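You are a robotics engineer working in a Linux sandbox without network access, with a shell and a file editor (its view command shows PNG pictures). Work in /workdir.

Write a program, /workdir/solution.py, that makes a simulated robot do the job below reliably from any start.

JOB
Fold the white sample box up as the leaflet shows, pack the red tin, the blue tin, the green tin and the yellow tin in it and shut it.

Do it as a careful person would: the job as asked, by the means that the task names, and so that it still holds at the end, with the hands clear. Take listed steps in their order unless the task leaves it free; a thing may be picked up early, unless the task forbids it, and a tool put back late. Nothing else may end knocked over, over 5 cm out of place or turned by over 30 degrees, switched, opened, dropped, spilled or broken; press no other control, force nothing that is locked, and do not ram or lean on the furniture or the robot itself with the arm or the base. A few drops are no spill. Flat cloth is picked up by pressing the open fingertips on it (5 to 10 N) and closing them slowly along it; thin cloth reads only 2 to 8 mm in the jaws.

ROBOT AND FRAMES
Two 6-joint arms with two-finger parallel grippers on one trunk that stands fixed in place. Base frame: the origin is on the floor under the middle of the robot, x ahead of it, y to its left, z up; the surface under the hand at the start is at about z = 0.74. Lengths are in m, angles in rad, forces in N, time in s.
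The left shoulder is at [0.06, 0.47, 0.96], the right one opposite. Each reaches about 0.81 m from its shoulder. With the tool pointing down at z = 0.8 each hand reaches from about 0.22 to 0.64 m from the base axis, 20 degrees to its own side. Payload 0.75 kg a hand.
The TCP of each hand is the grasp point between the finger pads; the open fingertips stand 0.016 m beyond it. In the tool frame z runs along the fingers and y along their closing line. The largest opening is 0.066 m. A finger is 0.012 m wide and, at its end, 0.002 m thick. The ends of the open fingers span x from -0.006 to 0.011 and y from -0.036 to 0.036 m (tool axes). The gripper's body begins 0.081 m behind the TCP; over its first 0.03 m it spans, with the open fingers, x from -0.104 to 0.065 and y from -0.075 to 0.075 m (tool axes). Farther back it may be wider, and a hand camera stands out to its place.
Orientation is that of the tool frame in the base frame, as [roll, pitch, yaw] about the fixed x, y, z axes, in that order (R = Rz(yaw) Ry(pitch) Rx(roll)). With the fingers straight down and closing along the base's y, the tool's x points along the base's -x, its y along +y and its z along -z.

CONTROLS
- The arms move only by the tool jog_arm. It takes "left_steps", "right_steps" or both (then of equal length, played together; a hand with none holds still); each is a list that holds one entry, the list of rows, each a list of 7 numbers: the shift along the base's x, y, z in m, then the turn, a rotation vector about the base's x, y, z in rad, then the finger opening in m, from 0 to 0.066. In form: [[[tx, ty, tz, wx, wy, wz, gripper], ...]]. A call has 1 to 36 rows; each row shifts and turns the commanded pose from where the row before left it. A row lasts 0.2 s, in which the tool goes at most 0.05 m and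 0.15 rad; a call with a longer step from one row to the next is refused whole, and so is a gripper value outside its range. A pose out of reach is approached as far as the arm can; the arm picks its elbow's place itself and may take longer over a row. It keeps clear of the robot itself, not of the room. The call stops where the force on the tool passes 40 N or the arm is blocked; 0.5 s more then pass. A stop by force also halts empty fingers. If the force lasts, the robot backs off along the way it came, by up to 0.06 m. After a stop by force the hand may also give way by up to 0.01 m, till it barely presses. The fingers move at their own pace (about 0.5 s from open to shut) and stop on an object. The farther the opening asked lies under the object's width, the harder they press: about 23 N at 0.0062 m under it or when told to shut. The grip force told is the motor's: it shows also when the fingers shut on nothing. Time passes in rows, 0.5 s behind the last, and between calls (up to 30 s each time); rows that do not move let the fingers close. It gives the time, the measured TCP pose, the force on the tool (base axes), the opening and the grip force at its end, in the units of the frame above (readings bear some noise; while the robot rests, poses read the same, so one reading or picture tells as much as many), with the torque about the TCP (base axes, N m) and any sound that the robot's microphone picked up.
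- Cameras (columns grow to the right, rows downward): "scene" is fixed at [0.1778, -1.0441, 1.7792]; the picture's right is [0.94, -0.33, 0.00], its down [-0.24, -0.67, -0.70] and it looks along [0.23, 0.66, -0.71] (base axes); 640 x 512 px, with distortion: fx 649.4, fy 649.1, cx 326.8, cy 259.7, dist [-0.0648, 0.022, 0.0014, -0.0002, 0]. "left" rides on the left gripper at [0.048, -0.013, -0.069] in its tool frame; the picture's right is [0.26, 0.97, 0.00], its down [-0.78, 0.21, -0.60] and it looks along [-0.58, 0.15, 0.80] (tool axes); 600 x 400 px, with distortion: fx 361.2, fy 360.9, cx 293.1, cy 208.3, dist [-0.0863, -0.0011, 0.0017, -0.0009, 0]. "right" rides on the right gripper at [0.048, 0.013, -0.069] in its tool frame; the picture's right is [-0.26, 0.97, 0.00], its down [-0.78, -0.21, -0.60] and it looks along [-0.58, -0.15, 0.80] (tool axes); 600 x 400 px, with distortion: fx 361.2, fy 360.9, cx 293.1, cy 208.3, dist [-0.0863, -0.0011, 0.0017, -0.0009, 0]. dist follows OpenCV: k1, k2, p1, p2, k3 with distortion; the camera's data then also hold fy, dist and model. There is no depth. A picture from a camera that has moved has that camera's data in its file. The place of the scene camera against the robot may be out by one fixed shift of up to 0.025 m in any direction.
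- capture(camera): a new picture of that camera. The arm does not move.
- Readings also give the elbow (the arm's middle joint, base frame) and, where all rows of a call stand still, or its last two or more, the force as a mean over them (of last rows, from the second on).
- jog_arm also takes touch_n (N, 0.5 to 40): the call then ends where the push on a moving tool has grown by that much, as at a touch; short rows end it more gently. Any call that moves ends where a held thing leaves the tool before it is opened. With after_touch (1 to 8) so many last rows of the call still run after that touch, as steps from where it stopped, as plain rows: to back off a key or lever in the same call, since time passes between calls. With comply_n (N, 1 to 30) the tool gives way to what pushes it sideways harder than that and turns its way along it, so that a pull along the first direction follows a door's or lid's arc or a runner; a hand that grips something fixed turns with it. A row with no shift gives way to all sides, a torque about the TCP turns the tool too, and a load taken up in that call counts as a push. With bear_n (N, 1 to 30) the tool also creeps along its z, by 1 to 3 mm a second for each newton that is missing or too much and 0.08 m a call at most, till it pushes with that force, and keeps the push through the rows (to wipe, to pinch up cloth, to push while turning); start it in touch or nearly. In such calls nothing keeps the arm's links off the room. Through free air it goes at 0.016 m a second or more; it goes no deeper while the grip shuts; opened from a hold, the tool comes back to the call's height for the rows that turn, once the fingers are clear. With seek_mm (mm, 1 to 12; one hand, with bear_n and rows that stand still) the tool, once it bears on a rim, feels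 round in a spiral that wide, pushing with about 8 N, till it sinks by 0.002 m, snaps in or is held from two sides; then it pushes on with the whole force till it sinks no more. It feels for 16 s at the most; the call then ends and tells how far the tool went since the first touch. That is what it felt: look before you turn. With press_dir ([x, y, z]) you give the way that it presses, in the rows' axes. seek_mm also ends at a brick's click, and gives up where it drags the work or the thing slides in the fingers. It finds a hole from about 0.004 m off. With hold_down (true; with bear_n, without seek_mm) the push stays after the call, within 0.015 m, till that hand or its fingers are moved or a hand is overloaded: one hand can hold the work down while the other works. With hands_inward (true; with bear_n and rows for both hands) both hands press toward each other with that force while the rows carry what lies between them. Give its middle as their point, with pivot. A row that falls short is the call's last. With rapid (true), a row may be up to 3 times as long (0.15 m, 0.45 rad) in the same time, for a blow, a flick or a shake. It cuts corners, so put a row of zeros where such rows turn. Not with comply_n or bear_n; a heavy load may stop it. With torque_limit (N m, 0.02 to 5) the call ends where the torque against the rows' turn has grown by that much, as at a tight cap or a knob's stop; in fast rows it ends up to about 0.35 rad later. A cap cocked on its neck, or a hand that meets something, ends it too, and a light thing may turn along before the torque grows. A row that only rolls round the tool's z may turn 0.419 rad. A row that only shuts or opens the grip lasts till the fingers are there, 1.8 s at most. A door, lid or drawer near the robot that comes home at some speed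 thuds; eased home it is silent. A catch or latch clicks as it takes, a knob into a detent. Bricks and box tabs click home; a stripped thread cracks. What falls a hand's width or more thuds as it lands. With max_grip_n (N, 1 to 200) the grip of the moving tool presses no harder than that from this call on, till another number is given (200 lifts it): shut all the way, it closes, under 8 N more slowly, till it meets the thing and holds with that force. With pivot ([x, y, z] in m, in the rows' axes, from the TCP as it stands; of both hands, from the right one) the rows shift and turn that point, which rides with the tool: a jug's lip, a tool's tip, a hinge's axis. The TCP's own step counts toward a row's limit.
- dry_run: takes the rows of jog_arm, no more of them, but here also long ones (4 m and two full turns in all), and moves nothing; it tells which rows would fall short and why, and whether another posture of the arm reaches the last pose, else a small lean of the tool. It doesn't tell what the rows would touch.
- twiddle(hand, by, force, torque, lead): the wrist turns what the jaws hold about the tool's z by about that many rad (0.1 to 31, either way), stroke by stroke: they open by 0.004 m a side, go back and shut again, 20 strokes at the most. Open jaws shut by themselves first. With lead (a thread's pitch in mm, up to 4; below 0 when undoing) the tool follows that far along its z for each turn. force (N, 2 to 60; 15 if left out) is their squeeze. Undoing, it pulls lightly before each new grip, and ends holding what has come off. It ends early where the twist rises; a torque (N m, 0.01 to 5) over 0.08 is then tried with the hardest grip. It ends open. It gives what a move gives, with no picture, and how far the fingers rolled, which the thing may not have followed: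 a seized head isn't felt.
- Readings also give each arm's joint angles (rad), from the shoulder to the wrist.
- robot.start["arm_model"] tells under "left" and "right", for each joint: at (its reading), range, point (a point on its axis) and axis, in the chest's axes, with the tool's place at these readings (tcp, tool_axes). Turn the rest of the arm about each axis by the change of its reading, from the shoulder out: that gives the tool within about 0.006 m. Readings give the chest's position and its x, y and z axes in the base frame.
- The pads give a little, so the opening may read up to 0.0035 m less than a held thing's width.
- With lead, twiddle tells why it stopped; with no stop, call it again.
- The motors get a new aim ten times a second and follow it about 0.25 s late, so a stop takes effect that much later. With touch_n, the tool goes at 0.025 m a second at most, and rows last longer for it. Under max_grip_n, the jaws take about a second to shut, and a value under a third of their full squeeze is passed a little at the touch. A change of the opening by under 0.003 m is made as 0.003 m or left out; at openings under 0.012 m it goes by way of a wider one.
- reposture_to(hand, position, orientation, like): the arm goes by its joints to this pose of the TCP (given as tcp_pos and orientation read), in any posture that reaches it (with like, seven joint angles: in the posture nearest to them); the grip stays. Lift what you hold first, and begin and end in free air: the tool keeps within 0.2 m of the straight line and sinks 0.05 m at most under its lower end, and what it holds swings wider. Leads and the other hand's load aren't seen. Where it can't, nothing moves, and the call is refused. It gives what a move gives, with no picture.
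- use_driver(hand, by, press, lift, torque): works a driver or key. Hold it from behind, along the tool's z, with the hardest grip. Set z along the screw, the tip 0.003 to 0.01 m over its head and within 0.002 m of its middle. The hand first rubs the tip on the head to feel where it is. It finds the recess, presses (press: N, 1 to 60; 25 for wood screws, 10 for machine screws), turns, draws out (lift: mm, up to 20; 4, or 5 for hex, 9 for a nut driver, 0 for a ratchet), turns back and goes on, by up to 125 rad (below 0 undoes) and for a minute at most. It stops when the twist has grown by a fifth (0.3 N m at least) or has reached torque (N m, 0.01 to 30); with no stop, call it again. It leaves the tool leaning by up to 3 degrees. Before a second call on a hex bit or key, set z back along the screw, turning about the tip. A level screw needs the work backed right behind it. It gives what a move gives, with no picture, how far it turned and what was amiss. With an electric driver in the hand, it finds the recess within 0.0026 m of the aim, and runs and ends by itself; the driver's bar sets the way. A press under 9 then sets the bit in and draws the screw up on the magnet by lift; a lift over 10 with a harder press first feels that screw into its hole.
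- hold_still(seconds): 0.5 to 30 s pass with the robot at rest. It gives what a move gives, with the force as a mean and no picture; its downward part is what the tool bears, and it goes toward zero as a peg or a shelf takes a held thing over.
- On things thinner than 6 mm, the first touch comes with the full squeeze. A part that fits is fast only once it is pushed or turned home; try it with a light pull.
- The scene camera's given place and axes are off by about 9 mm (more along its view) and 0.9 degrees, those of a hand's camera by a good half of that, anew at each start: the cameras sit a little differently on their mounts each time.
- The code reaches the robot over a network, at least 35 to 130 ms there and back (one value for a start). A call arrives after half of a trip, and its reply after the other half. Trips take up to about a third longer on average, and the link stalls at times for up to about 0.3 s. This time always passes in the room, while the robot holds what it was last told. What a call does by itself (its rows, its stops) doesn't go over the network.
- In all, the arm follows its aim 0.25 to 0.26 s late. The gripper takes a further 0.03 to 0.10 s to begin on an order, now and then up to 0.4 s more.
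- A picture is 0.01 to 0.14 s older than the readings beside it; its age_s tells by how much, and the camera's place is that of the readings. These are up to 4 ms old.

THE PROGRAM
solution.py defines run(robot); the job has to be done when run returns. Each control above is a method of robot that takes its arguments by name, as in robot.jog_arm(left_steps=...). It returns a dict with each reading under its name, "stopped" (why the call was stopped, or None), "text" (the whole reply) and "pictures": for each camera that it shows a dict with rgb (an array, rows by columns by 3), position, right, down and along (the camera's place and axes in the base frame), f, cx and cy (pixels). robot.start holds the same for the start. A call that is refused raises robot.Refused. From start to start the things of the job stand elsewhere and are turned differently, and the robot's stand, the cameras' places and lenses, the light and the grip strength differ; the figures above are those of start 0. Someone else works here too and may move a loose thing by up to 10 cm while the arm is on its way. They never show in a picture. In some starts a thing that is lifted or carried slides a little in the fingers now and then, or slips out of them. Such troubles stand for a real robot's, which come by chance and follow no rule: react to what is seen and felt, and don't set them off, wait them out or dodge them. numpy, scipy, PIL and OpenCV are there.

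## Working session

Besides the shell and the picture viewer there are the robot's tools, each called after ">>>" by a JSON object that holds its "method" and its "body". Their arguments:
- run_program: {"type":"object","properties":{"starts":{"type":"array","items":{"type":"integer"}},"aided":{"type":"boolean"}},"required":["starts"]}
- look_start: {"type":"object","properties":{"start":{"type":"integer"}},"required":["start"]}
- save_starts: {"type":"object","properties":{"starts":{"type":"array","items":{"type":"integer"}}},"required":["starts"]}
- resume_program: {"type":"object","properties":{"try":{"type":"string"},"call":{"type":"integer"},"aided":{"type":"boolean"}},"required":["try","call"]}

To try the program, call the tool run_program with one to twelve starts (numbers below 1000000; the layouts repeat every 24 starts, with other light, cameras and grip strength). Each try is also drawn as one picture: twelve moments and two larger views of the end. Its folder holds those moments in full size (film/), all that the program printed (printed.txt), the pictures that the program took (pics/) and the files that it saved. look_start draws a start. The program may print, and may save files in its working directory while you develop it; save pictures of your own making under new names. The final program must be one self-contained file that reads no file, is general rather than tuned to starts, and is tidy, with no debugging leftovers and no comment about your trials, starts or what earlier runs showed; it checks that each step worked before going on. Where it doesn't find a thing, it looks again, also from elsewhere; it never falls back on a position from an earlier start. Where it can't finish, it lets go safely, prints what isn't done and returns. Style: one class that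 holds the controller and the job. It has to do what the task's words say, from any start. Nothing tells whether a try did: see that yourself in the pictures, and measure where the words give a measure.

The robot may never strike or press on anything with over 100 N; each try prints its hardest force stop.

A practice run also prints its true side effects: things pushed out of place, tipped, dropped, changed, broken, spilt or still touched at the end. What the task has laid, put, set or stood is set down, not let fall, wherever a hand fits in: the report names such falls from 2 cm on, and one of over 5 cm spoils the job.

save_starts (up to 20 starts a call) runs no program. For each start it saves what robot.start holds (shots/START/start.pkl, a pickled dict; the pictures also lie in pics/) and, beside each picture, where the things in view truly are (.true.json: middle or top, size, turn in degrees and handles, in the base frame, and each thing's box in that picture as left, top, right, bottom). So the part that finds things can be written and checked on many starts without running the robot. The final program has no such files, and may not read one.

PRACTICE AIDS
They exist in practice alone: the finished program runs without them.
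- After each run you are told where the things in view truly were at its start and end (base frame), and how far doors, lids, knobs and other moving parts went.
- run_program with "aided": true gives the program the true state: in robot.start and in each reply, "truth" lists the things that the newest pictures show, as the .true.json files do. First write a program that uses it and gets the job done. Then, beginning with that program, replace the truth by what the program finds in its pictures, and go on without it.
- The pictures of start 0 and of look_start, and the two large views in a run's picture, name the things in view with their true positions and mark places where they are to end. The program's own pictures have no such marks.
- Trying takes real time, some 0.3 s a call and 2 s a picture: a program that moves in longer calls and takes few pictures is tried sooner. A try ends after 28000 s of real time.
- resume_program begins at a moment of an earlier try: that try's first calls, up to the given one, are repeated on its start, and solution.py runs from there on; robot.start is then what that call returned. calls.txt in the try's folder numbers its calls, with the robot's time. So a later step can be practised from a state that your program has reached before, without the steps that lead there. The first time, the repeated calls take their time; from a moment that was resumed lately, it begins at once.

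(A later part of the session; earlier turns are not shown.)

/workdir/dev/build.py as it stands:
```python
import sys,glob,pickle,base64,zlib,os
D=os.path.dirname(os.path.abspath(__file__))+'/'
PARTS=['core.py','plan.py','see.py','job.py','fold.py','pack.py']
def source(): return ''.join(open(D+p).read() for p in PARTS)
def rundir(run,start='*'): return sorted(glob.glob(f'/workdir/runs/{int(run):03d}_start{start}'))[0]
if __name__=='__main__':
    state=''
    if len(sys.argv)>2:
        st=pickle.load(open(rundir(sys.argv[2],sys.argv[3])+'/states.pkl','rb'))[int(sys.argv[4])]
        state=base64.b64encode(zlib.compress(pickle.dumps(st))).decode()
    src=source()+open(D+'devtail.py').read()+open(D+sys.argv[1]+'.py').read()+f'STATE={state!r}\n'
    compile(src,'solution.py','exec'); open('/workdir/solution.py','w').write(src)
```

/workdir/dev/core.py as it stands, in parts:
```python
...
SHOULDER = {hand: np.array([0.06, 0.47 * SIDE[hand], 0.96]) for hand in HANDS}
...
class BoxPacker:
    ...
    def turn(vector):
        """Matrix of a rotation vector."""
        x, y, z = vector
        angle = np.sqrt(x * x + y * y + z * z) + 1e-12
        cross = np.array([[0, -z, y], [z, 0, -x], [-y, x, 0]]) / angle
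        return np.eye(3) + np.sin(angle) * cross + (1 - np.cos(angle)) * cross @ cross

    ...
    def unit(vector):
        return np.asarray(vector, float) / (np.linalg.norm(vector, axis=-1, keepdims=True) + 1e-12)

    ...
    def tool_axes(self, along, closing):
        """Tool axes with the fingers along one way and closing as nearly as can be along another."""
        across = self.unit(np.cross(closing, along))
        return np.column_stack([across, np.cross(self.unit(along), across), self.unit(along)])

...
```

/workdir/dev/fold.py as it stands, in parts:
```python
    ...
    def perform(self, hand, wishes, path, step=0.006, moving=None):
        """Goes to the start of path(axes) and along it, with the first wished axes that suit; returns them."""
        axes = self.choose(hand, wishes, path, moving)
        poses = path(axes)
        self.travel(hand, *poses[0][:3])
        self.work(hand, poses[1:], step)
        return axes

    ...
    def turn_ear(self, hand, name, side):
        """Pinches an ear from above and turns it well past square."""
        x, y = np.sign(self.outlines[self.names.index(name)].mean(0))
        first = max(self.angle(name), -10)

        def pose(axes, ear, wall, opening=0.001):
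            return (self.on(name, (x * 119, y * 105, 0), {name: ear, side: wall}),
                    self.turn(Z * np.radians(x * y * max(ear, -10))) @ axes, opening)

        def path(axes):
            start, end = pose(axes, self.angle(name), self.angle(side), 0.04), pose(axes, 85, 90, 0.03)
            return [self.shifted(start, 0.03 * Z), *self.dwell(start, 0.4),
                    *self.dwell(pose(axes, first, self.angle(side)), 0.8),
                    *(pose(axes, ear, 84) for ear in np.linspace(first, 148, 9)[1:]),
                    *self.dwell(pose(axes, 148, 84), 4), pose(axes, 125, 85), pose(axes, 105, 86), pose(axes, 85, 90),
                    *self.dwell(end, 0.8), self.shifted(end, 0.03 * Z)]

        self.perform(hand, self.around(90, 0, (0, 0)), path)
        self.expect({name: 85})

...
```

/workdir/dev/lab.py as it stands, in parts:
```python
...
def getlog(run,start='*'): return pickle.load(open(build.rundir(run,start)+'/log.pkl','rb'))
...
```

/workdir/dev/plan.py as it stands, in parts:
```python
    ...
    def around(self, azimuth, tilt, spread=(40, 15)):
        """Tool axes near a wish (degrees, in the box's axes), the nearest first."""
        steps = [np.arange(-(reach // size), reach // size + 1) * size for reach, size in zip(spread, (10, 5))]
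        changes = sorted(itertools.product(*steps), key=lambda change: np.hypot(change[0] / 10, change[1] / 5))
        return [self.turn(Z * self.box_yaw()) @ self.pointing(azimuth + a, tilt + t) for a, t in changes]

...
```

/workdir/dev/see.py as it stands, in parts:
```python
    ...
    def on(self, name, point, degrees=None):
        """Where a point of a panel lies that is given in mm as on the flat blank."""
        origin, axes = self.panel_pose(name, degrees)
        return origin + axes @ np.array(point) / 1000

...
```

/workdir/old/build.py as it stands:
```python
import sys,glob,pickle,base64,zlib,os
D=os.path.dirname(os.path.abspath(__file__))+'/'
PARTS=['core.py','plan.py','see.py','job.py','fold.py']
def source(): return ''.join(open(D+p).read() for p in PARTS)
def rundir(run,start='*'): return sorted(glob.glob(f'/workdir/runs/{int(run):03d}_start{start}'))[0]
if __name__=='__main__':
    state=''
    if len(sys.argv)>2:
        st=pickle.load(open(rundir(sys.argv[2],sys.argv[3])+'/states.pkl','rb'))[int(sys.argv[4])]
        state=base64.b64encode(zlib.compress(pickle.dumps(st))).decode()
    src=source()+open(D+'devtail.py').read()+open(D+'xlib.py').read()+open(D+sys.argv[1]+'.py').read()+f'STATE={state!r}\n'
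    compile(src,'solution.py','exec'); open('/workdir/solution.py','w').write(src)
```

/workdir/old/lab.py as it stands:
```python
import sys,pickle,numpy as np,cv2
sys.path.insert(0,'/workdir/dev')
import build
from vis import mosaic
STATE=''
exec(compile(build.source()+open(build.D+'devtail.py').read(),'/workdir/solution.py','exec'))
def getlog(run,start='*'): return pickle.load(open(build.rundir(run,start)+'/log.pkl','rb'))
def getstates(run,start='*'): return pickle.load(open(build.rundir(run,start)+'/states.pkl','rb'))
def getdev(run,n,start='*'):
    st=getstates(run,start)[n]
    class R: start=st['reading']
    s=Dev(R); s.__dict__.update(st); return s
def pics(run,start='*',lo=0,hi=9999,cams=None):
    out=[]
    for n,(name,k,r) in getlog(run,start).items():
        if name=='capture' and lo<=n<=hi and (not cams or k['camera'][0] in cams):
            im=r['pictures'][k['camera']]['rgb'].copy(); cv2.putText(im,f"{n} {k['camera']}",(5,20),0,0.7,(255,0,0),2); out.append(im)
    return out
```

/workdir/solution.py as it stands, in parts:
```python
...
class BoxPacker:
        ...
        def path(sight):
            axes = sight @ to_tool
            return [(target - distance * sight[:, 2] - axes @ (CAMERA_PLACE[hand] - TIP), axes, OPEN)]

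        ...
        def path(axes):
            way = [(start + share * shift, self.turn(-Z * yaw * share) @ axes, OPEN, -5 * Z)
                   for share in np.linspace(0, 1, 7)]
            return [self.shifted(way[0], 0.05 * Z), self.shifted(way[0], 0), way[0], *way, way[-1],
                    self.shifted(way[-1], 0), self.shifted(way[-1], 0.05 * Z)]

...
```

```bash
cd /workdir && (python3 dev/fake.py 7 -.213 .296 2>&1 | grep -e why -e Unf -e '!!' -e Error -e == & python3 dev/fake.py 7 -.29 .429 2>&1 | grep -e why -e Unf -e '!!' -e Error -e ==; wait;  python3 dev/fake.py 7 -.213 .429 2>&1 | grep -e why -e Unf -e '!!' -e Error -e == & python3 dev/fake.py 7 -.29 .296 2>&1 | grep -e why -e Unf -e '!!' -e Error -e ==; wait); tail -5 runs/045*/calls.txt; tail -3 runs/045*/notes.txt | cut -c1-100
```

```text
  why (joints, room, card, arm): [125, -2, 6, 166, 37, 67, 66, 76, 32] at [35, 15, 15, 13, 15, 14, 1, 1, 15]
  why (joints, room, card, arm): [124, -5, -1, 166, 34, -4, 66, 76, -10] at [35, 14, 14, 13, 14, 9, 1, 1, 15]
==  0@0 1@42 2@44 3@77 4@101 5@117 6@125 135 429
    raise Unfinished(f"the {hand} hand has no room for its work")
Unfinished: the right hand has no room for its work
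==  0@0 1@42 2@44 3@75 4@93 5@109 6@117 7@133 8@141 9@172 10@200 11@212 12@224 13@231 14@234 15@252 16@269 17@287 18@305 19@328 329 1004
  why (joints, room, card, arm): [125, -2, 6, 166, 37, 67, 66, 76, 32] at [35, 15, 15, 13, 15, 14, 1, 1, 15]
  why (joints, room, card, arm): [124, -5, -1, 166, 34, -4, 66, 76, -10] at [35, 14, 14, 13, 14, 9, 1, 1, 15]
==  0@0 1@42 2@44 3@77 4@101 5@117 6@125 135 429
    raise Unfinished(f"the {hand} hand has no room for its work")
Unfinished: the right hand has no room for its work
==  0@0 1@42 2@44 3@75 4@93 5@109 6@117 7@133 8@141 9@172 10@200 11@212 12@224 13@231 14@234 15@252 16@269 17@287 18@304 19@327 328 1000
387 920.0 s jog_arm
388 923.3 s jog_arm
389 923.3 s capture
390 923.4 s capture
391 944.0 s hold_still
387: l[-75, 374, 279] e[0, 0, -1] g66 F11 box [404, 12, 742] y1 t0 sL?=90 feL?=90 beL=89 front=89 ri
388: r[-57, -64, 172] e[2, 1, 1] g66 F18 box [404, 12, 742] y1 t0 sL=90 feL?=90 beL=89 front=89 rim=
391: box [404, 12, 742] y1 t0 sL=90 feL?=90 beL=89 front=89 rim=82 back=87 inner=96 sR?=90 wL=102 fl
```

```bash
cd /workdir && python3 - <<'E'
p='dev/fold.py'; s=open(p).read()
s=s.replace("self.turn(Z * np.radians(x * y * max(ear, -10))) @ axes, opening)","axes @ self.turn(-Z * np.radians(x * y * max(ear, -10))), opening)")
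s=s.replace("""        self.perform(hand, self.around(90, 0, (0, 0)), path)
""","""        away = self.unit((self.on(name, (x * 119, y * 78, 0)) - SHOULDER[hand]) * [1, 1, 0])
        self.perform(hand, [self.tool_axes(lean * away - Z, self.box_axes[:, 0]) for lean in (0, 0.05, 0.1, 0.15)], path)
""")
open(p,'w').write(s)
E
python3 dev/build.py xa; (python3 dev/fake.py 7 -.213 .296 2>&1 | grep -e why -e Unf -e '!!' -e Error -e == &  python3 dev/fake.py 7 -.213 .429 2>&1 | grep -e why -e Unf -e '!!' -e Error -e ==; wait); python3 dev/fake.py 2>&1 | grep -e why -e Unf -e '!!' -e Error -e ==
```

```text
==  0@0 1@42 2@44 3@77 4@101 5@117 6@125 7@141 8@149 9@180 10@213 11@225 12@237 13@244 14@247 15@265 16@282 17@300 18@318 19@341 342 1058
==  0@0 1@42 2@44 3@77 4@101 5@117 6@125 7@141 8@149 9@180 10@213 11@225 12@237 13@244 14@247 15@265 16@282 17@300 18@319 19@342 343 1073
==  0@0 1@42 2@44 3@77 4@98 5@114 6@122 7@138 8@146 9@177 10@205 11@217 12@229 13@236 14@239 15@257 16@274 17@292 18@310 19@333 334 1032
```

```bash
cd /workdir; tail -5 solution.py | cut -c1-100
```

```text
    finally: print(getattr(s,'marks','')); s.tell(); s.mark('end'); s.save()
def exp(s):
    global CHEAT,VIEWS; CHEAT=True; VIEWS=3
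    job(s)
STATE=''
```

>>> {"method": "run_program", "body": {"starts": [7], "aided": true}}

```text
start 7: the program ran to its end; ended at 663 s after 250 calls; force stops 10, the hardest at 40 N; side effects: sample box is still touched; picture: runs/046_start7/film.png
truly, at the start (base frame, m): white sample box middle [0.433, 0.072, 0.741], turned 1.0 degrees; red tin middle [0.402, -0.24, 0.754], turned -100.0 degrees; white sample box inside top [0.433, 0.074, 0.743], turned 1.0 degrees; blue tin middle [0.479, -0.237, 0.754], turned -91.0 degrees; green tin middle [0.557, -0.234, 0.754], turned -82.0 degrees; yellow tin middle [0.635, -0.231, 0.754], turned -73.0 degrees; white sample box left side middle [0.321, 0.07, 0.741], turned to 0.0 degrees (shut 90.0, open 0.0); tin carrier middle [0.518, -0.235, 0.743], turned -88.0 degrees; green cloth middle [0.51, -0.414, 0.758], its own corners [[0.488, -0.306, 0.741], [0.493, -0.423, 0.745], [0.501, -0.579, 0.741], [0.6, -0.346, 0.741]], 38% lying open; white sample box left front ear middle [0.324, -0.032, 0.741], turned to -0.0 degrees (shut 90.0, open 0.0); white sample box left back ear middle [0.32, 0.17, 0.741], turned to 0.0 degrees (shut 90.0, open 0.0); white sample box front wall middle [0.435, -0.029, 0.741], turned to -0.0 degrees (shut 90.0, open 0.0); white sample box wall top middle [0.436, -0.052, 0.741], turned to -0.0 degrees (shut 90.0, open 0.0); white sample box back wall middle [0.43, 0.174, 0.741], turned to -0.0 degrees (shut 90.0, open 0.0); white sample box inner wall middle [0.436, -0.074, 0.741], turned to -0.0 degrees (shut 90.0, open 0.0); white sample box right side middle [0.544, 0.075, 0.741], turned to 0.0 degrees (shut 90.0, open 0.0)
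truly, at the end (base frame, m): white sample box middle [0.397, -0.007, 0.741], turned -3.0 degrees; red tin middle [0.402, -0.24, 0.754], turned -100.0 degrees; white sample box inside top [0.397, -0.006, 0.743], turned -3.0 degrees; blue tin middle [0.479, -0.237, 0.754], turned -91.0 degrees; green tin middle [0.557, -0.234, 0.754], turned -82.0 degrees; yellow tin middle [0.635, -0.231, 0.754], turned -73.0 degrees; white sample box back wall middle [0.402, 0.094, 0.741], turned to 0.0 degrees (shut 90.0, open 0.0); white sample box left side middle [0.286, -0.002, 0.742], turned to 0.0 degrees (shut 90.0, open 0.0); white sample box right side middle [0.508, -0.013, 0.742], turned to 1.2 degrees (shut 90.0, open 0.0); white sample box front wall middle [0.392, -0.109, 0.742], turned to 0.0 degrees (shut 90.0, open 0.0); white sample box left back ear middle [0.291, 0.099, 0.742], turned to 0.1 degrees (shut 90.0, open 0.0); white sample box right back ear middle [0.513, 0.087, 0.742], turned to 0.0 degrees (shut 90.0, open 0.0); white sample box wall top middle [0.39, -0.131, 0.742], turned to -0.0 degrees (shut 90.0, open 0.0); white sample box left front ear middle [0.281, -0.104, 0.742], turned to 0.0 degrees (shut 90.0, open 0.0); white sample box right front ear middle [0.502, -0.115, 0.742], turned to 0.0 degrees (shut 90.0, open 0.0); white sample box inner wall middle [0.389, -0.154, 0.742], turned to -0.0 degrees (shut 90.0, open 0.0)
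truly, parts that move: white sample box left side turns from 90 (shut) to 0 (open) degrees: 0 at the start, 0 to 0 on the way, 0 at the end; white sample box left front ear turns from 90 (shut) to 0 (open) degrees: -0 at the start, -0 to -0 on the way, 0 at the end; white sample box left back ear turns from 90 (shut) to 0 (open) degrees: 0 at the start, 0 to 0.1 on the way, 0.1 at the end; white sample box front wall turns from 90 (shut) to 0 (open) degrees: -0 at the start, -0 to -0 on the way, 0 at the end; white sample box wall top turns from 90 (shut) to 0 (open) degrees: -0 at the start, -0 to -0 on the way, -0 at the end; white sample box back wall turns from 90 (shut) to 0 (open) degrees: -0 at the start, -0 to -0 on the way, 0 at the end; white sample box inner wall turns from 90 (shut) to 0 (open) degrees: -0 at the start, -0 to -0 on the way, -0 at the end; white sample box right side turns from 90 (shut) to 0 (open) degrees: 0 at the start, 0 to 1.6 on the way, 1.2 at the end
62 STOP stopped in row 15 (right hand): the force on the tool passed its limit at 40 N (the readings are fro
81 STOP stopped in row 15 (right hand): the force on the tool passed its limit at 40 N (the readings are fro
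100 STOP stopped in row 14 (right hand): the force on the tool passed its limit at 40 N (the readings are fro
119 STOP stopped in row 15 (right hand): the force on the tool passed its limit at 40 N (the readings are fro
137 STOP stopped in row 15 (right hand): the force on the tool passed its limit at 40 N (the readings are fro
155 STOP stopped in row 15 (right hand): the force on the tool passed its limit at 40 N (the readings are fro
174 STOP stopped in row 15 (right hand): the force on the tool passed its limit at 40 N (the readings are fro
193 STOP stopped in row 15 (right hand): the force on the tool passed its limit at 40 N (the readings are fro
215 STOP stopped in row 15 (right hand): the force on the tool passed its limit at 40 N (the readings are fro
234 STOP stopped in row 15 (right hand): the force on the tool passed its limit at 40 N (the readings are fro
Traceback (most recent call last):
  File "solution.py", line 1632, in run
  File "solution.py", line 1637, in exp
  File "solution.py", line 1628, in job
  File "solution.py", line 1044, in fold_side
  File "solution.py", line 973, in achieve
<run_path>.Unfinished: the right side is not upright

 0@0 1@40 2@46
250  box [397, -7, 741] y-3 t0 sR=1
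== end @250 t=663
```

```bash
cd /workdir; sed -n '1,200p' runs/046*/notes.txt | grep -v '<travel' | sed -n '30,75p' | cut -c1-200; grep -n "def pry_side" -A32 old/fold.py; grep -n "def pry_side" -A28 runs/022*/solution.py | head -60; grep -n "pry_side" runs/022*/notes.txt | cut -c1-200
```

```text
33: snap right touched ()
33: sight True 178
35: snap right touched ()
35: sight True 194
37: snap right touched ()
37: sight True 263
39: snap right touched ()
39: sight True 204
40: calib [0.97, 0.98, 0.88, 0.97, 0.99, 0.84, 0.94, 0.99, 0.86, 0.96, 0.97]
40: gauge (array([ 0.0019, -0.0032,  0.0005]), np.float64(-0.007059162818100477), array([0.4329, 0.0723, 0.741 ]))
40: left [-1.6, 0.4, -0.3, 2.8, -1.9, -2.6] [-1.5, -0.6, 0.8, 1.0, 0.7, 4.7, -1.4, -3.0, -6.8, -6.4, -3.1]
40: right [-1.3, -0.6, 0.7, 1.8, 1.1, -2.4] [1.5, 0.6, -2.0, 0.6, 2.5, -1.9, -1.0, 4.6, -2.5, -1.5, -3.1]
40: calib [0.97, 0.98, 0.88, 0.97, 0.99, 0.94, 0.99, 0.86, 0.97, 0.96]
40: gauge (array([ 0.0026, -0.0034,  0.0005]), np.float64(-0.005243537334992228), array([0.4329, 0.0723, 0.741 ]))
40: left [-1.5, 0.4, -0.3, 2.8, -1.9, -2.6] [-1.5, -1.4, 0.8, 1.0, 0.7, 4.7, -1.4, -3.0, -6.8, -6.4, -3.1]
40: right [-1.4, -0.3, 0.6, 1.7, 1.0, -2.6] [1.5, 1.4, -0.8, 2.4, 3.7, -1.5, -1.2, 4.6, -2.2, -3.2, -3.2]
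40: STEP 1 lay_out
42: snap right touched ()
44: snap right touched ()
46: snap right touched ()
46: STEP 2 fold_side('right',)
50: snap left touched ()
52: l[-35, -57, 3] e[10, 12, -49] g66 F19 box [405, 19, 741] y0 t0  <slide_box
53: l[-46, -70, 53] e[-1, -1, 1] g66 F7 box [400, 9, 742] y0 t0  <slide_box
55: snap left touched ()
57: l[0, 10, 6] e[0, 0, 4] g0 F14 box [400, 9, 742] y0 t0  <hold
58: l[1, 9, 5] e[1, -1, 3] g0 F25 box [400, 8, 741] y0 t0  <hold
60: snap right touched ()
62: l[0, 9, 6] e[1, -2, 4] g0 F2 r[98, 8, 9] e[-8, -1, -32] g66 F23 box [400, 8, 741] y-1 t0 sR=1 <pry_side
63: box [400, 8, 742] y-1 t0 sR=1 <take_over
64: box [400, 8, 742] y-1 t0 sR=1 <take_over
65: l[1, 8, 7] e[1, -1, 1] g0 F11 r[101, -17, 49] e[0, 1, -1] g66 F27 box [399, 7, 742] y-1 t0 sR=1 <back_off
66: l[-4, 33, 47] e[0, -1, 0] g0 F16 box [399, 8, 741] y-1 t0 sR=1 <back_off
69: snap left touched ('side right', 'front ear right', 'back ear right')
71: snap left touched ('side right', 'front ear right', 'back ear right')
73: snap left touched ('side right', 'front ear right', 'back ear right')
75: l[0, 7, 6] e[0, -3, 4] g0 F10 box [400, 7, 741] y-1 t0 sR=1 <hold
76: l[1, 7, 5] e[1, -3, 3] g0 F27 box [400, 6, 741] y-1 t0 sR=1 <hold
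78: snap right touched ()
81: l[0, 7, 6] e[1, -4, 4] g0 F3 r[98, 8, 11] e[-8, -1, -29] g66 F25 box [400, 5, 741] y-1 t0 sR=1 <pry_side
82: box [400, 5, 741] y-1 t0 sR=1 <take_over
83: box [400, 5, 742] y-1 t0 sR=1 <take_over
84: l[1, 5, 7] e[1, -1, 1] g0 F12 r[101, -15, 53] e[0, 0, -1] g66 F28 box [400, 5, 742] y-1 t0 sR=1 <back_off
85: l[-4, 31, 46] e[-1, 0, -1] g0 F15 box [400, 5, 742] y-1 t0 sR=1 <back_off
88: snap left touched ('side right', 'front ear right', 'back ear right')
90: snap left touched ('side right', 'front ear right', 'back ear right')
66:    def pry_side(self, hand, name, y, push=12):
67-        """Lifts a flat side by the grip of a fingertip's corner on its edge."""
68-        sign = np.sign(self.creases[self.names.index(name)][0][0])
69-        inward = -sign * self.box_axes[:, 0]
70-
71-        def pose(axes, depth, angle, force=0, lift=0):
72-            point = self.on(name, (sign * (130.8 - depth), y, -1.5), angle)
73-            corner = 0.0047 * axes[:, 0] * np.sign(axes[2, 0])
74-            bend = self.turn(self.box_axes[:, 1] * np.radians(-sign * angle))
75-            return *self.finger_at(point + corner, axes, inward), bend @ (force * inward + lift * Z)
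76-
77-        def path(axes):
78-            return [pose(axes, -6, 0), pose(axes, -4, 0, 0, -3), pose(axes, 1, 0, push, -4),
79-                    *(pose(axes, 1, angle, push, 2) for angle in (5, 15, 25, 35))]
80-
81-        axes = self.side_axes(hand, sign, path)
82-        self.come_down(hand, path(axes)[0])
83-        self.work(hand, path(axes)[1:], 0.003)
84-        away = pose(axes, 1, 35)
85-        self.work(hand, [away, (away[0] - 0.015 * inward, axes), (away[0] - 0.015 * inward + 0.02 * Z, axes)], 0.008)
86-        self.set_angle(name, 18)
87-
88-    def bend_side(self, hand, name, y, degrees, seconds):
89-        """Bends a side that is off the table well past upright and holds it there, so that the crease sets."""
90-        sign = np.sign(self.creases[self.names.index(name)][0][0])
91-        inward = -sign * self.box_axes[:, 0]
92-
93-        def pose(axes, angle, push):
94-            point = self.on(name, (sign * 130.8, y, -1.5), angle) - 0.012 * Z
95-            if angle > 90:
96-                point = self.on(name, (sign * 118.8, y, -1.5), angle)
97-            point[2] = max(point[2], TABLE + 0.001)
98-            return *self.finger_at(point, axes, inward), push * self.face(name, max(angle, 60))
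847:    def pry_side(self, hand, name, y, push=12):
848-        """Lifts a flat side by the grip of a fingertip's corner on its edge."""
849-        sign = np.sign(self.creases[self.names.index(name)][0][0])
850-        inward = -sign * self.box_axes[:, 0]
851-
852-        def pose(axes, depth, angle, force=0, lift=0):
853-            point = self.on(name, (sign * (130.8 - depth), y, -1.5), angle)
854-            corner = 0.0047 * axes[:, 0] * np.sign(axes[2, 0])
855-            bend = self.turn(self.box_axes[:, 1] * np.radians(-sign * angle))
856-            return *self.finger_at(point + corner, axes, inward), bend @ (force * inward + lift * Z)
857-
858-        def path(axes):
859-            return [pose(axes, -6, 0), pose(axes, -4, 0, 0, -3), pose(axes, 1, 0, push, -4),
860-                    *(pose(axes, 1, angle, push, 2) for angle in (5, 15, 25, 35))]
861-
862-        axes = self.side_axes(hand, sign, path)
863-        self.come_down(hand, path(axes)[0])
864-        self.work(hand, path(axes)[1:], 0.003)
865-        away = pose(axes, 1, 35)
866-        self.work(hand, [away, (away[0] - 0.015 * inward, axes), (away[0] - 0.015 * inward + 0.02 * Z, axes)], 0.008)
867-        self.set_angle(name, 18)
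868-
869-    def bend_side(self, hand, name, y, degrees, seconds):
870-        """Bends a side that is off the table well past upright and holds it there, so that the crease sets."""
871-        sign = np.sign(self.creases[self.names.index(name)][0][0])
872-        inward = -sign * self.box_axes[:, 0]
873-
874-        def pose(axes, angle, push):
875-            point = self.on(name, (sign * 130.8, y, -1.5), angle) - 0.012 * Z
```

```bash
cd /workdir; cat runs/022*/notes.txt | cut -c1-170 | head -50; tail -32 runs/022*/solution.py | cut -c1-200
```

```text
50: r[-64, -394, 280] e[0, 0, 0] g66 F13 box [399, 15, 742] y-1 t0  <travel
51: l[-3, -18, 58] e[-3, 2, -4] g0 F9 box [399, 15, 742] y-1 t0  <travel
52: l[1, -22, 6] e[1, -2, 4] g0 F16 box [400, 14, 742] y-1 t0  <come_down
53: l[1, -23, 5] e[1, -3, 3] g0 F24 box [400, 13, 741] y-1 t0  <hold
54: r[102, -19, 38] e[-2, 2, 2] g66 F7 box [400, 13, 741] y-1 t0  <travel
55: r[103, -19, 8] e[-2, 2, 2] g66 F23 box [400, 13, 741] y-1 t0  <come_down
56: l[0, -23, 5] e[1, -5, 3] g0 F26 r[80, -17, 20] e[-12, 4, -8] g66 F29 box [400, 11, 741] y-1 t0 sR=2 <work
57: l[0, -23, 5] e[1, -5, 3] g0 F25 r[108, -20, 50] e[2, 1, 2] g66 F20 box [400, 11, 741] y-1 t0 sR=2 <work
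59: r[104, -21, 37] e[0, 0, 2] g66 F5 box [400, 11, 741] y-1 t0 sR=2 <travel
60: r[105, -21, 8] e[0, 0, 2] g66 F22 box [400, 11, 741] y-1 t0 sR=2 <come_down
61: l[0, -22, 5] e[0, -6, 3] g0 F25 r[93, -25, 22] e[1, -4, -6] g66 F37 box [399, 10, 741] y-2 t0 sR=26 <work
62: l[0, -22, 6] e[0, -6, 4] g0 F24 r[108, -21, 49] e[2, 0, 1] g66 F17 box [399, 10, 741] y-2 t0 sR=8 <work
64: r[106, -21, 37] e[2, 0, 1] g66 F8 box [399, 10, 741] y-2 t0 sR=8 <travel
65: r[106, -22, 7] e[2, -1, 1] g66 F25 box [399, 10, 741] y-2 t0 sR=8 <come_down
66: l[1, -21, 5] e[1, -6, 3] g0 F25 r[88, -22, 26] e[-3, -1, -2] g66 F35 box [399, 10, 741] y-2 t0 sR=40 <work
67: l[1, -21, 6] e[1, -6, 4] g0 F22 r[108, -21, 48] e[2, 0, 0] g66 F15 box [399, 10, 741] y-2 t0 sR=16 <work
69: r[-104, -21, 37] e[1, 0, 2] g66 F6 box [399, 10, 741] y-2 t0 sR=16 <travel
70: r[-104, -21, 6] e[0, 0, 1] g66 F14 box [399, 10, 741] y-2 t0 sR=16 <come_down
71: l[1, -20, 6] e[1, -6, 4] g0 F23 r[-95, -24, 17] e[-4, -3, -11] g66 F16 box [399, 10, 741] y-2 t0 sL=22 sR=16 <work
72: l[1, -20, 5] e[1, -6, 3] g0 F22 r[-106, -22, 45] e[0, -1, -2] g66 F8 box [399, 10, 741] y-2 t0 sL=5 sR=16 <work
74: r[-103, -21, 36] e[1, 0, 1] g66 F6 box [399, 10, 741] y-2 t0 sL=5 sR=16 <travel
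75: r[-104, -21, 6] e[0, -1, 1] g66 F15 box [399, 10, 741] y-2 t0 sL=5 sR=16 <come_down
76: l[1, -20, 6] e[1, -6, 4] g0 F22 r[-93, -24, 17] e[-2, -3, -11] g66 F16 box [399, 10, 741] y-2 t0 sL=28 sR=16 <work
77: l[1, -20, 6] e[1, -6, 4] g0 F22 r[-106, -22, 45] e[0, -1, -2] g66 F8 box [400, 10, 741] y-2 t0 sL=10 sR=16 <work
79: r[-52, -390, 279] e[3, 0, -1] g66 F13 box [400, 10, 741] y-2 t0 sL=10 sR=16 <travel
80: l[-2, -16, 70] e[-2, -1, -2] g0 F6 box [399, 11, 741] y-2 t0 sL=10 sR=16 <lift_off
81: l[-87, 370, 277] e[2, 1, -3] g66 F11 box [399, 11, 741] y-2 t0 sL?=10 sR?=16 <travel
82: l[-1, 20, 59] e[-1, 0, -3] g0 F5 box [399, 11, 741] y-2 t0 sL=10 sR=16 <travel
83: l[1, 18, 6] e[1, -2, 4] g0 F14 box [399, 10, 742] y-2 t0 sL=10 sR=16 <come_down
84: l[2, 17, 6] e[2, -3, 4] g0 F29 box [400, 10, 741] y-2 t0 sL=10 sR=16 <hold
85: r[-57, -65, 172] e[2, 1, 1] g66 F19 box [400, 10, 741] y-2 t0 sL=10 sR=16 <travel
87: r[76, -53, 133] e[-29, -33, 88] g66 F20 box [400, 9, 741] y-2 t0 sL=10 sR=16 <travel
88: r[106, -19, 45] e[0, 1, 0] g66 F5 box [400, 9, 741] y-2 t0 sL=10 sR=16 <travel
89: r[106, -19, 6] e[0, 1, 1] g66 F23 box [400, 9, 741] y-2 t0 sL=10 sR=16 <come_down
90: l[2, 16, 5] e[3, -4, 3] g0 F28 r[40, -18, 28] e[1, 2, 5] g66 F25 box [400, 8, 741] y-3 t0 sL=10 sR=134 <work
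91: box [400, 8, 741] y-3 t0 sL=10 sR=135 beR=-2 feR=-2 <bend_side
92: l[3, 15, 5] e[3, -5, 3] g0 F27 r[85, -20, 23] e[0, 0, 1] g66 F24 box [400, 8, 741] y-3 t0 sL=10 sR=78 beR=-1 feR=-1 <work
93: r[86, -21, 71] e[1, -1, -1] g66 F7 box [400, 8, 741] y-3 t0 sL=10 sR=78 beR=-1 feR=-1 <lift_off
95: r[-46, -57, 187] e[12, 8, 16] g66 F23 box [400, 8, 741] y-3 t0 sL=10 sR=78 beR=-1 feR=-1 <travel
96: r[-58, -65, 172] e[1, 0, 1] g66 F6 box [400, 8, 741] y-3 t0 sL=10 sR=78 beR=-1 feR=-1 <travel
98: r[-107, -19, 46] e[0, 1, 1] g66 F6 box [400, 8, 741] y-3 t0 sL=10 sR=78 beR=-1 feR=-1 <travel
99: r[-108, -19, 6] e[-1, 1, 1] g66 F15 box [401, 8, 741] y-3 t0 sL=10 sR=78 beR=-1 feR=-1 <come_down
100: l[3, 18, 6] e[4, -4, 4] g0 F26 r[-39, -18, 28] e[0, 2, 4] g66 F21 box [401, 8, 741] y-3 t0 sL=136 feL=-2 beL=-2 sR=78 beR=-1 feR=-1 <work
101: box [401, 8, 741] y-3 t0 sL=139 feL=-10 beL=-10 sR=78 beR=-1 feR=-1 <bend_side
102: l[3, 18, 6] e[4, -4, 4] g0 F23 r[-83, -21, 22] e[2, -1, 0] g66 F4 box [401, 8, 741] y-3 t0 sL=82 sR=78 beR=-1 feR=-1 <work
103: r[-85, -21, 71] e[0, -1, -1] g66 F9 box [401, 8, 741] y-3 t0 sL=82 sR=78 beR=-1 feR=-1 <lift_off
105: r[-58, -65, 171] e[1, 0, 0] g66 F8 box [401, 8, 741] y-3 t0 sL=82 sR=78 beR=-1 feR=-1 <travel
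107: r[119, -104, 71] e[1, -1, 2] g0 F7 box [401, 8, 741] y-3 t0 sL=82 sR=78 beR=-1 feR=-1 <travel
108: r[119, -103, 21] e[1, 0, 2] g0 F6 box [401, 8, 741] y-3 t0 sL=82 sR=78 beR=-1 feR=-1 <come_down
109: l[2, 17, 6] e[4, -4, 4] g0 F25 r[83, -51, 28] e[2, -2, 1] g0 F27 box [401, 8, 741] y-3 t0 sL=82 sR=72 beR=-1 feR=158 <work
    for sg in(1,-1):
        B=s.tool_axes(z,-sg*w); off=B@[0,sg*G/2,0]; e=min(s.ease(h,s.on(name,pt,a)-off,B,G,s.card_points()) for a in(0,angles[-1]))
        if best is None or e>best[0]: best=(e,B,off)
    e,B,off=best; print(name,'lam',lam,mu,N,'ease',round(e,3)); o=OTHER[h]; F0=s.force[o]
    def t(n): print(' ',n,rd(s.inbox(s.tip(h)[0]+off),1),rd((s.tip(h)[0]-s.tip(h,s.goal[h])[0])*1000),s.truth())
    p=s.on(name,pt-8*inw,0)-off
    s.travel(h,p+0.025*Z,B,G); s.move(h,(p-0.001*Z,B),step=0.004)
    p=s.on(name,pt+2*inw,0)-off-0.001*Z
    s.move(h,(p,B),step=0.002); t('in')
    for a in [0]+angles:
        R=s.turn(side*np.radians(a)); F=R@(N*w+Ft*Z*min(a/8,1))
        s.drive({h:s.line(h,[(s.on(name,pt+2*inw,a)-off-0.001*Z*(a==0),B,G,F)],0.002),o:s.line(o,[(*s.tip(o,s.goal[o]),0,F0-F*[1,1,0])],0.002)}); t(f'a{a}')
    s.snap(h); s.scene(); s.press(o,F0)
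    s.move(h,(s.on(name,pt+2*inw,a)-off,B,G,0*Z),(s.on(name,pt-12*inw,a)-off,B),(s.on(name,pt-12*inw,a)-off+0.02*Z,B)); t('off'); s.use_truth()
def exp(s):
    s.clear(); s.hold('left',0,-20); s.use_truth()
    for n in('side right','side left'):
        for N in (5,8,11,14):
            s.pry_side('right',n,-25,N); s.refit('right'); s.tell(f'pried {N}')
            if s.angle(n)>8: break
    s.mark('pried')
    s.clear(); s.hold('left',0,20); s.look('right')
    for n,sec in(('side right',4),('side left',10)):
        s.bend_side('right',n,-20,140,sec); s.refit('right'); s.look('right'); s.tell('bent'); s.mark(n)
    for n,d,sec in(('front ear right',165,2),('front ear left',160,5)):
        s.fold_ear('right',n,d,sec); s.look('right'); s.tell(n)
    s.mark('front ears')
    s.clear(); s.hold('right',0,0); s.look('left')
    for n,d,sec in(('back ear right',150,3),('back ear left',160,2)):
        s.fold_ear('left',n,d,sec); s.look('left'); s.tell(n)
    s.clear()
STATE='eJzVWXt8FNUVTkhIQgiLIgUaULZiIQoEI6IipTdIcdAVLIjxUWXZZCfZWTc76+wsm/BqrMVHGarI8FJeAYVAKYIPwAjMogEtGhQCxhhJgmiR+ggYqY+g9s69dx77mGE3sf39On8kMzvn3nu++51z7jlnKlKXHL8qCV1zxRwh2Sva8oQuPCfKTxcFXQxPW/2OU
```

```bash
cd /workdir && python3 - <<'E'
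import sys; sys.path.insert(0,'dev')
from lab import *
L=getlog(46)
for n in (52,57,58,61,62):
    print(n,L[n][2]['text'][:900].replace('\n',' | '))
    print()
E
grep -n "def side_axes" -A8 runs/022*/solution.py; grep -n "def work" -A14 runs/022*/solution.py; ls runs/046*/pics | head -8; sed -n 1,8p runs/046*/calls.txt; sed -n 1,8p runs/046*/notes.txt | cut -c1-100
```

```text
52 time_s: 141.3 | left_tcp_pos: [0.405, 0.0229, 0.7596] | left_orientation: [-3.114, 0.23, 2.199] | left_wrist_force: [-6.7, 14.4, 10.4] | left_wrist_torque: [-0.25, -0.06, -0.01] | left_grip_width: 0.0658 | left_gripper_force: 0.1 | left_joint angles: [0.899, 0.852, 0.0, 1.278, 0.054, 0.785, -0.082] | left_elbow: [0.225, 0.263, 1.113] | right_tcp_pos: [0.3333, -0.3788, 1.037] | right_orientation: [-3.114, 0.192, -2.808] | right_wrist_force: [5.1, 1.8, -0.2] | right_wrist_torque: [0.02, -0.12, 0.03] | right_grip_width: 0.0659 | right_gripper_force: 0.0 | right_joint angles: [0.342, -0.356, 0.0, 2.023, -0.031, 1.283, 0.016] | right_elbow: [0.014, -0.4861, 1.2619] | left joints allow a turn about the tool's z of: [2.967, -3.142] | chest position: [-0.0002, -0.0001, 0.9601] | chest axes: [[1.0, 0.0, 0.0001], [0.0, 1.0, -0.0001], [-0.0001, 0.0001, 1.0]]

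57 time_s: 154.0 | left_tcp_pos: [0.4083, 0.0284, 0.7653] | left_orientation: [-3.119, 0.733, 1.752] | left_wrist_force: [-8.5, 8.3, 8.3] | left_wrist_torque: [-0.05, 0.21, -0.28] | left_grip_width: 0.0 | left_gripper_force: 15.3 | left_joint angles: [0.756, 0.761, 0.0, 1.644, 1.311, 0.442, -1.791] | left_elbow: [0.242, 0.299, 1.1359] | right_tcp_pos: [0.3329, -0.3789, 1.0377] | right_orientation: [-3.114, 0.194, -2.808] | right_wrist_force: [3.4, 1.1, -0.3] | right_wrist_torque: [-0.03, -0.05, 0.01] | right_grip_width: 0.0659 | right_gripper_force: 0.1 | right_joint angles: [0.342, -0.358, 0.0, 2.023, -0.03, 1.283, 0.016] | right_elbow: [0.014, -0.487, 1.2618] | left joints allow a turn about the tool's z of: [1.222, -4.887] | chest position: [-0.0001, -0.0001, 0.9601] | chest axes: [[1.0, 0.0, 0.0], [0.0, 1.0, 0.0], [0.0, 0.0, 1.0]]

58 time_s: 155.2 | left_tcp_pos: [0.4092, 0.0278, 0.765] | left_orientation: [-3.119, 0.733, 1.761] | left_wrist_force: [-4.3, 4.8, 24.3] | left_wrist_torque: [0.04, 0.04, -0.14] | left_grip_width: 0.0 | left_gripper_force: 15.9 | left_joint angles: [0.756, 0.763, 0.0, 1.644, 1.318, 0.438, -1.789] | left_elbow: [0.242, 0.2981, 1.1358] | right_tcp_pos: [0.3329, -0.3789, 1.0377] | right_orientation: [-3.114, 0.194, -2.808] | right_wrist_force: [3.0, 1.1, -0.8] | right_wrist_torque: [0.0, -0.07, -0.01] | right_grip_width: 0.0659 | right_gripper_force: 0.1 | right_joint angles: [0.342, -0.358, 0.0, 2.023, -0.03, 1.283, 0.017] | right_elbow: [0.0129, -0.487, 1.2619] | left joints allow a turn about the tool's z of: [1.222, -4.887] | chest position: [-0.0004, 0.0, 0.9601] | chest axes: [[1.0, 0.0, 0.0003], [0.0, 1.0, -0.0001], [-0.0003, 0.0001, 1.0]]

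61 time_s: 163.9 | left_tcp_pos: [0.4095, 0.0277, 0.7649] | left_orientation: [-3.117, 0.735, 1.763] | left_wrist_force: [-5.4, 5.1, 24.9] | left_wrist_torque: [0.09, -0.07, -0.02] | left_grip_width: 0.0 | left_gripper_force: 15.0 | left_joint angles: [0.756, 0.763, 0.0, 1.642, 1.319, 0.438, -1.791] | left_elbow: [0.242, 0.2981, 1.1358] | right_tcp_pos: [0.5013, 0.0135, 0.7788] | right_orientation: [3.023, 0.679, -1.672] | right_wrist_force: [1.3, -0.2, 3.5] | right_wrist_torque: [-0.2, 0.21, 0.27] | right_grip_width: 0.0659 | right_gripper_force: 0.0 | right_joint angles: [0.668, 1.115, 0.0, 0.817, 0.723, 0.929, -1.206] | right_elbow: [0.2921, -0.2868, 1.0391] | right joints allow a turn about the tool's z of: [4.189, -1.745] | chest position: [-0.0005, 0.0, 0.9601] | chest axes: [[1.0, 0.0, 0.0004], [0.0, 1.0, -0.0001], [-0.0004, 0.0001, 1.0]]

62 time_s: 167.3 | left_tcp_pos: [0.4093, 0.027, 0.7652] | left_orientation: [-3.112, 0.733, 1.77] | left_wrist_force: [-0.2, -0.1, 1.5] | left_wrist_torque: [0.1, -0.1, 0.08] | left_grip_width: 0.0 | left_gripper_force: 15.7 | left_joint angles: [0.757, 0.764, 0.0, 1.639, 1.309, 0.438, -1.773] | left_elbow: [0.2419, 0.298, 1.135] | right_tcp_pos: [0.4956, 0.0123, 0.7612] | right_orientation: [3.033, 0.676, -1.649] | right_wrist_force: [-18.3, -13.8, 3.6] | right_wrist_torque: [0.15, -0.22, -0.22] | right_grip_width: 0.0659 | right_gripper_force: 0.1 | right_joint angles: [0.674, 1.127, 0.0, 0.848, 0.742, 0.897, -1.257] | right_elbow: [0.2919, -0.285, 1.0349] | left joints allow a turn about the tool's z of: [1.222, -4.712] | right joints allow a turn about the tool's z of: [4.189, -1.745] | chest position: [-0.0002, -0.0001, 0.9601] | chest axes: [[1.0, 0.0, 0.0001], [0.0, 1.0, 0.0], [-0.0001, 0.0, 1.0]] | stops so far: 1, the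 har

843:    def side_axes(self, hand, sign, path):
844-        lean = self.turn(self.box_axes[:, 1] * np.radians(6 * sign))
845-        return self.choose(hand, [lean @ axes for axes in self.around(-90 * SIDE[hand], 30, 0, (0, 10, 0))], path, OPEN)
846-
847-    def pry_side(self, hand, name, y, push=12):
848-        """Lifts a flat side by the grip of a fingertip's corner on its edge."""
849-        sign = np.sign(self.creases[self.names.index(name)][0][0])
850-        inward = -sign * self.box_axes[:, 0]
851-
811:    def work(self, hand, poses, step=0.004):
812-        """Moves one hand while the other one, which holds the box down, bears against its pushes."""
813-        holder = OTHER[hand]
814-        track = self.line(hand, poses, step)
815-        down = self.force[holder] * Z
816-        return self.drive({hand: track, holder: [(self.goal[holder], self.grip[holder], down - force * [0.7, 0.7, 0])
817-                                                 for _, _, force in track]})
818-
819-    def hold(self, hand, x, y, tilt=40):
820-        """Holds the box's floor down with the shut fingers."""
821-        place = self.at(x, y, 2)
822-        axes = self.choose(hand, self.around(-80 * SIDE[hand], tilt), lambda axes: [(place, axes)], 0)
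823-        self.come_down(hand, (place, axes, 0), 0.06)
824-        self.press(hand, -15 * Z)
825-
--
968:    def work(s,hand,poses,*a,**k):
969-        if not SPLIT: return super().work(hand,poses,*a,**k)
970-        for i in range(0,len(poses),SPLIT): r=super().work(hand,poses[i:i+SPLIT],*a,**k)
971-        return r
972-    def scene(s): s.call('capture',camera='scene')
973-    def inbox(s,p): return (p-s.box_place)@s.box_axes*1000+[0,0,1.5]
974-    def truth(s):
975-        b=s.tr.get('white sample box')
976-        if not b: return ''
977-        return f"box {rd(np.array(b['centre'])*1000)} y{b['yaw']:.0f} t{b['tilt']:.0f} "+' '.join(f"{SHORT.get(TN.get(k,k),TN.get(k,k))}{'' if t['n']==s.n else '?'}={t['now']:.0f}" for k,t in s.tr.items() if 'now' in t and abs(t['now'])>=1)
978-    def tell(s,name='',*hands):
979-        print(s.n,name,*[f"{h[0]}{rd(s.inbox(s.tip(h)[0]),1)} e{rd((s.tip(h)[0]-s.tip(h,s.goal[h])[0])@s.box_axes*1000,1)}" for h in hands],s.truth())
980-    def use_truth(s):
981-        for k,t in s.tr.items():
982-            if k in TN: s.set_angle(TN[k],t['now'])
000_left.json
000_left.png
000_right.json
000_right.png
000_scene.json
000_scene.png
007_left.json
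007_left.png
1 0.9 s reposture_to
2 1.6 s reposture_to
3 3.8 s jog_arm
4 7.0 s jog_arm
5 9.9 s jog_arm
6 9.9 s capture
7 15.8 s jog_arm
8 15.8 s capture
0: STEP 0 get_ready
1: box [433, 72, 741] y1 t0  <take_over
2: box [433, 72, 741] y1 t0  <take_over
3: r[331, -379, 279] e[1, 1, -1] g66 F14 box [433, 72, 741] y1 t0  <travel
4: l[330, 380, 278] e[0, 0, -2] g66 F11 box [433, 72, 741] y1 t0  <travel
5: l[320, 132, 257] e[0, 0, 1] g66 F15 box [433, 72, 741] y1 t0  <travel
6: snap left touched ()
6: sight True 292
```

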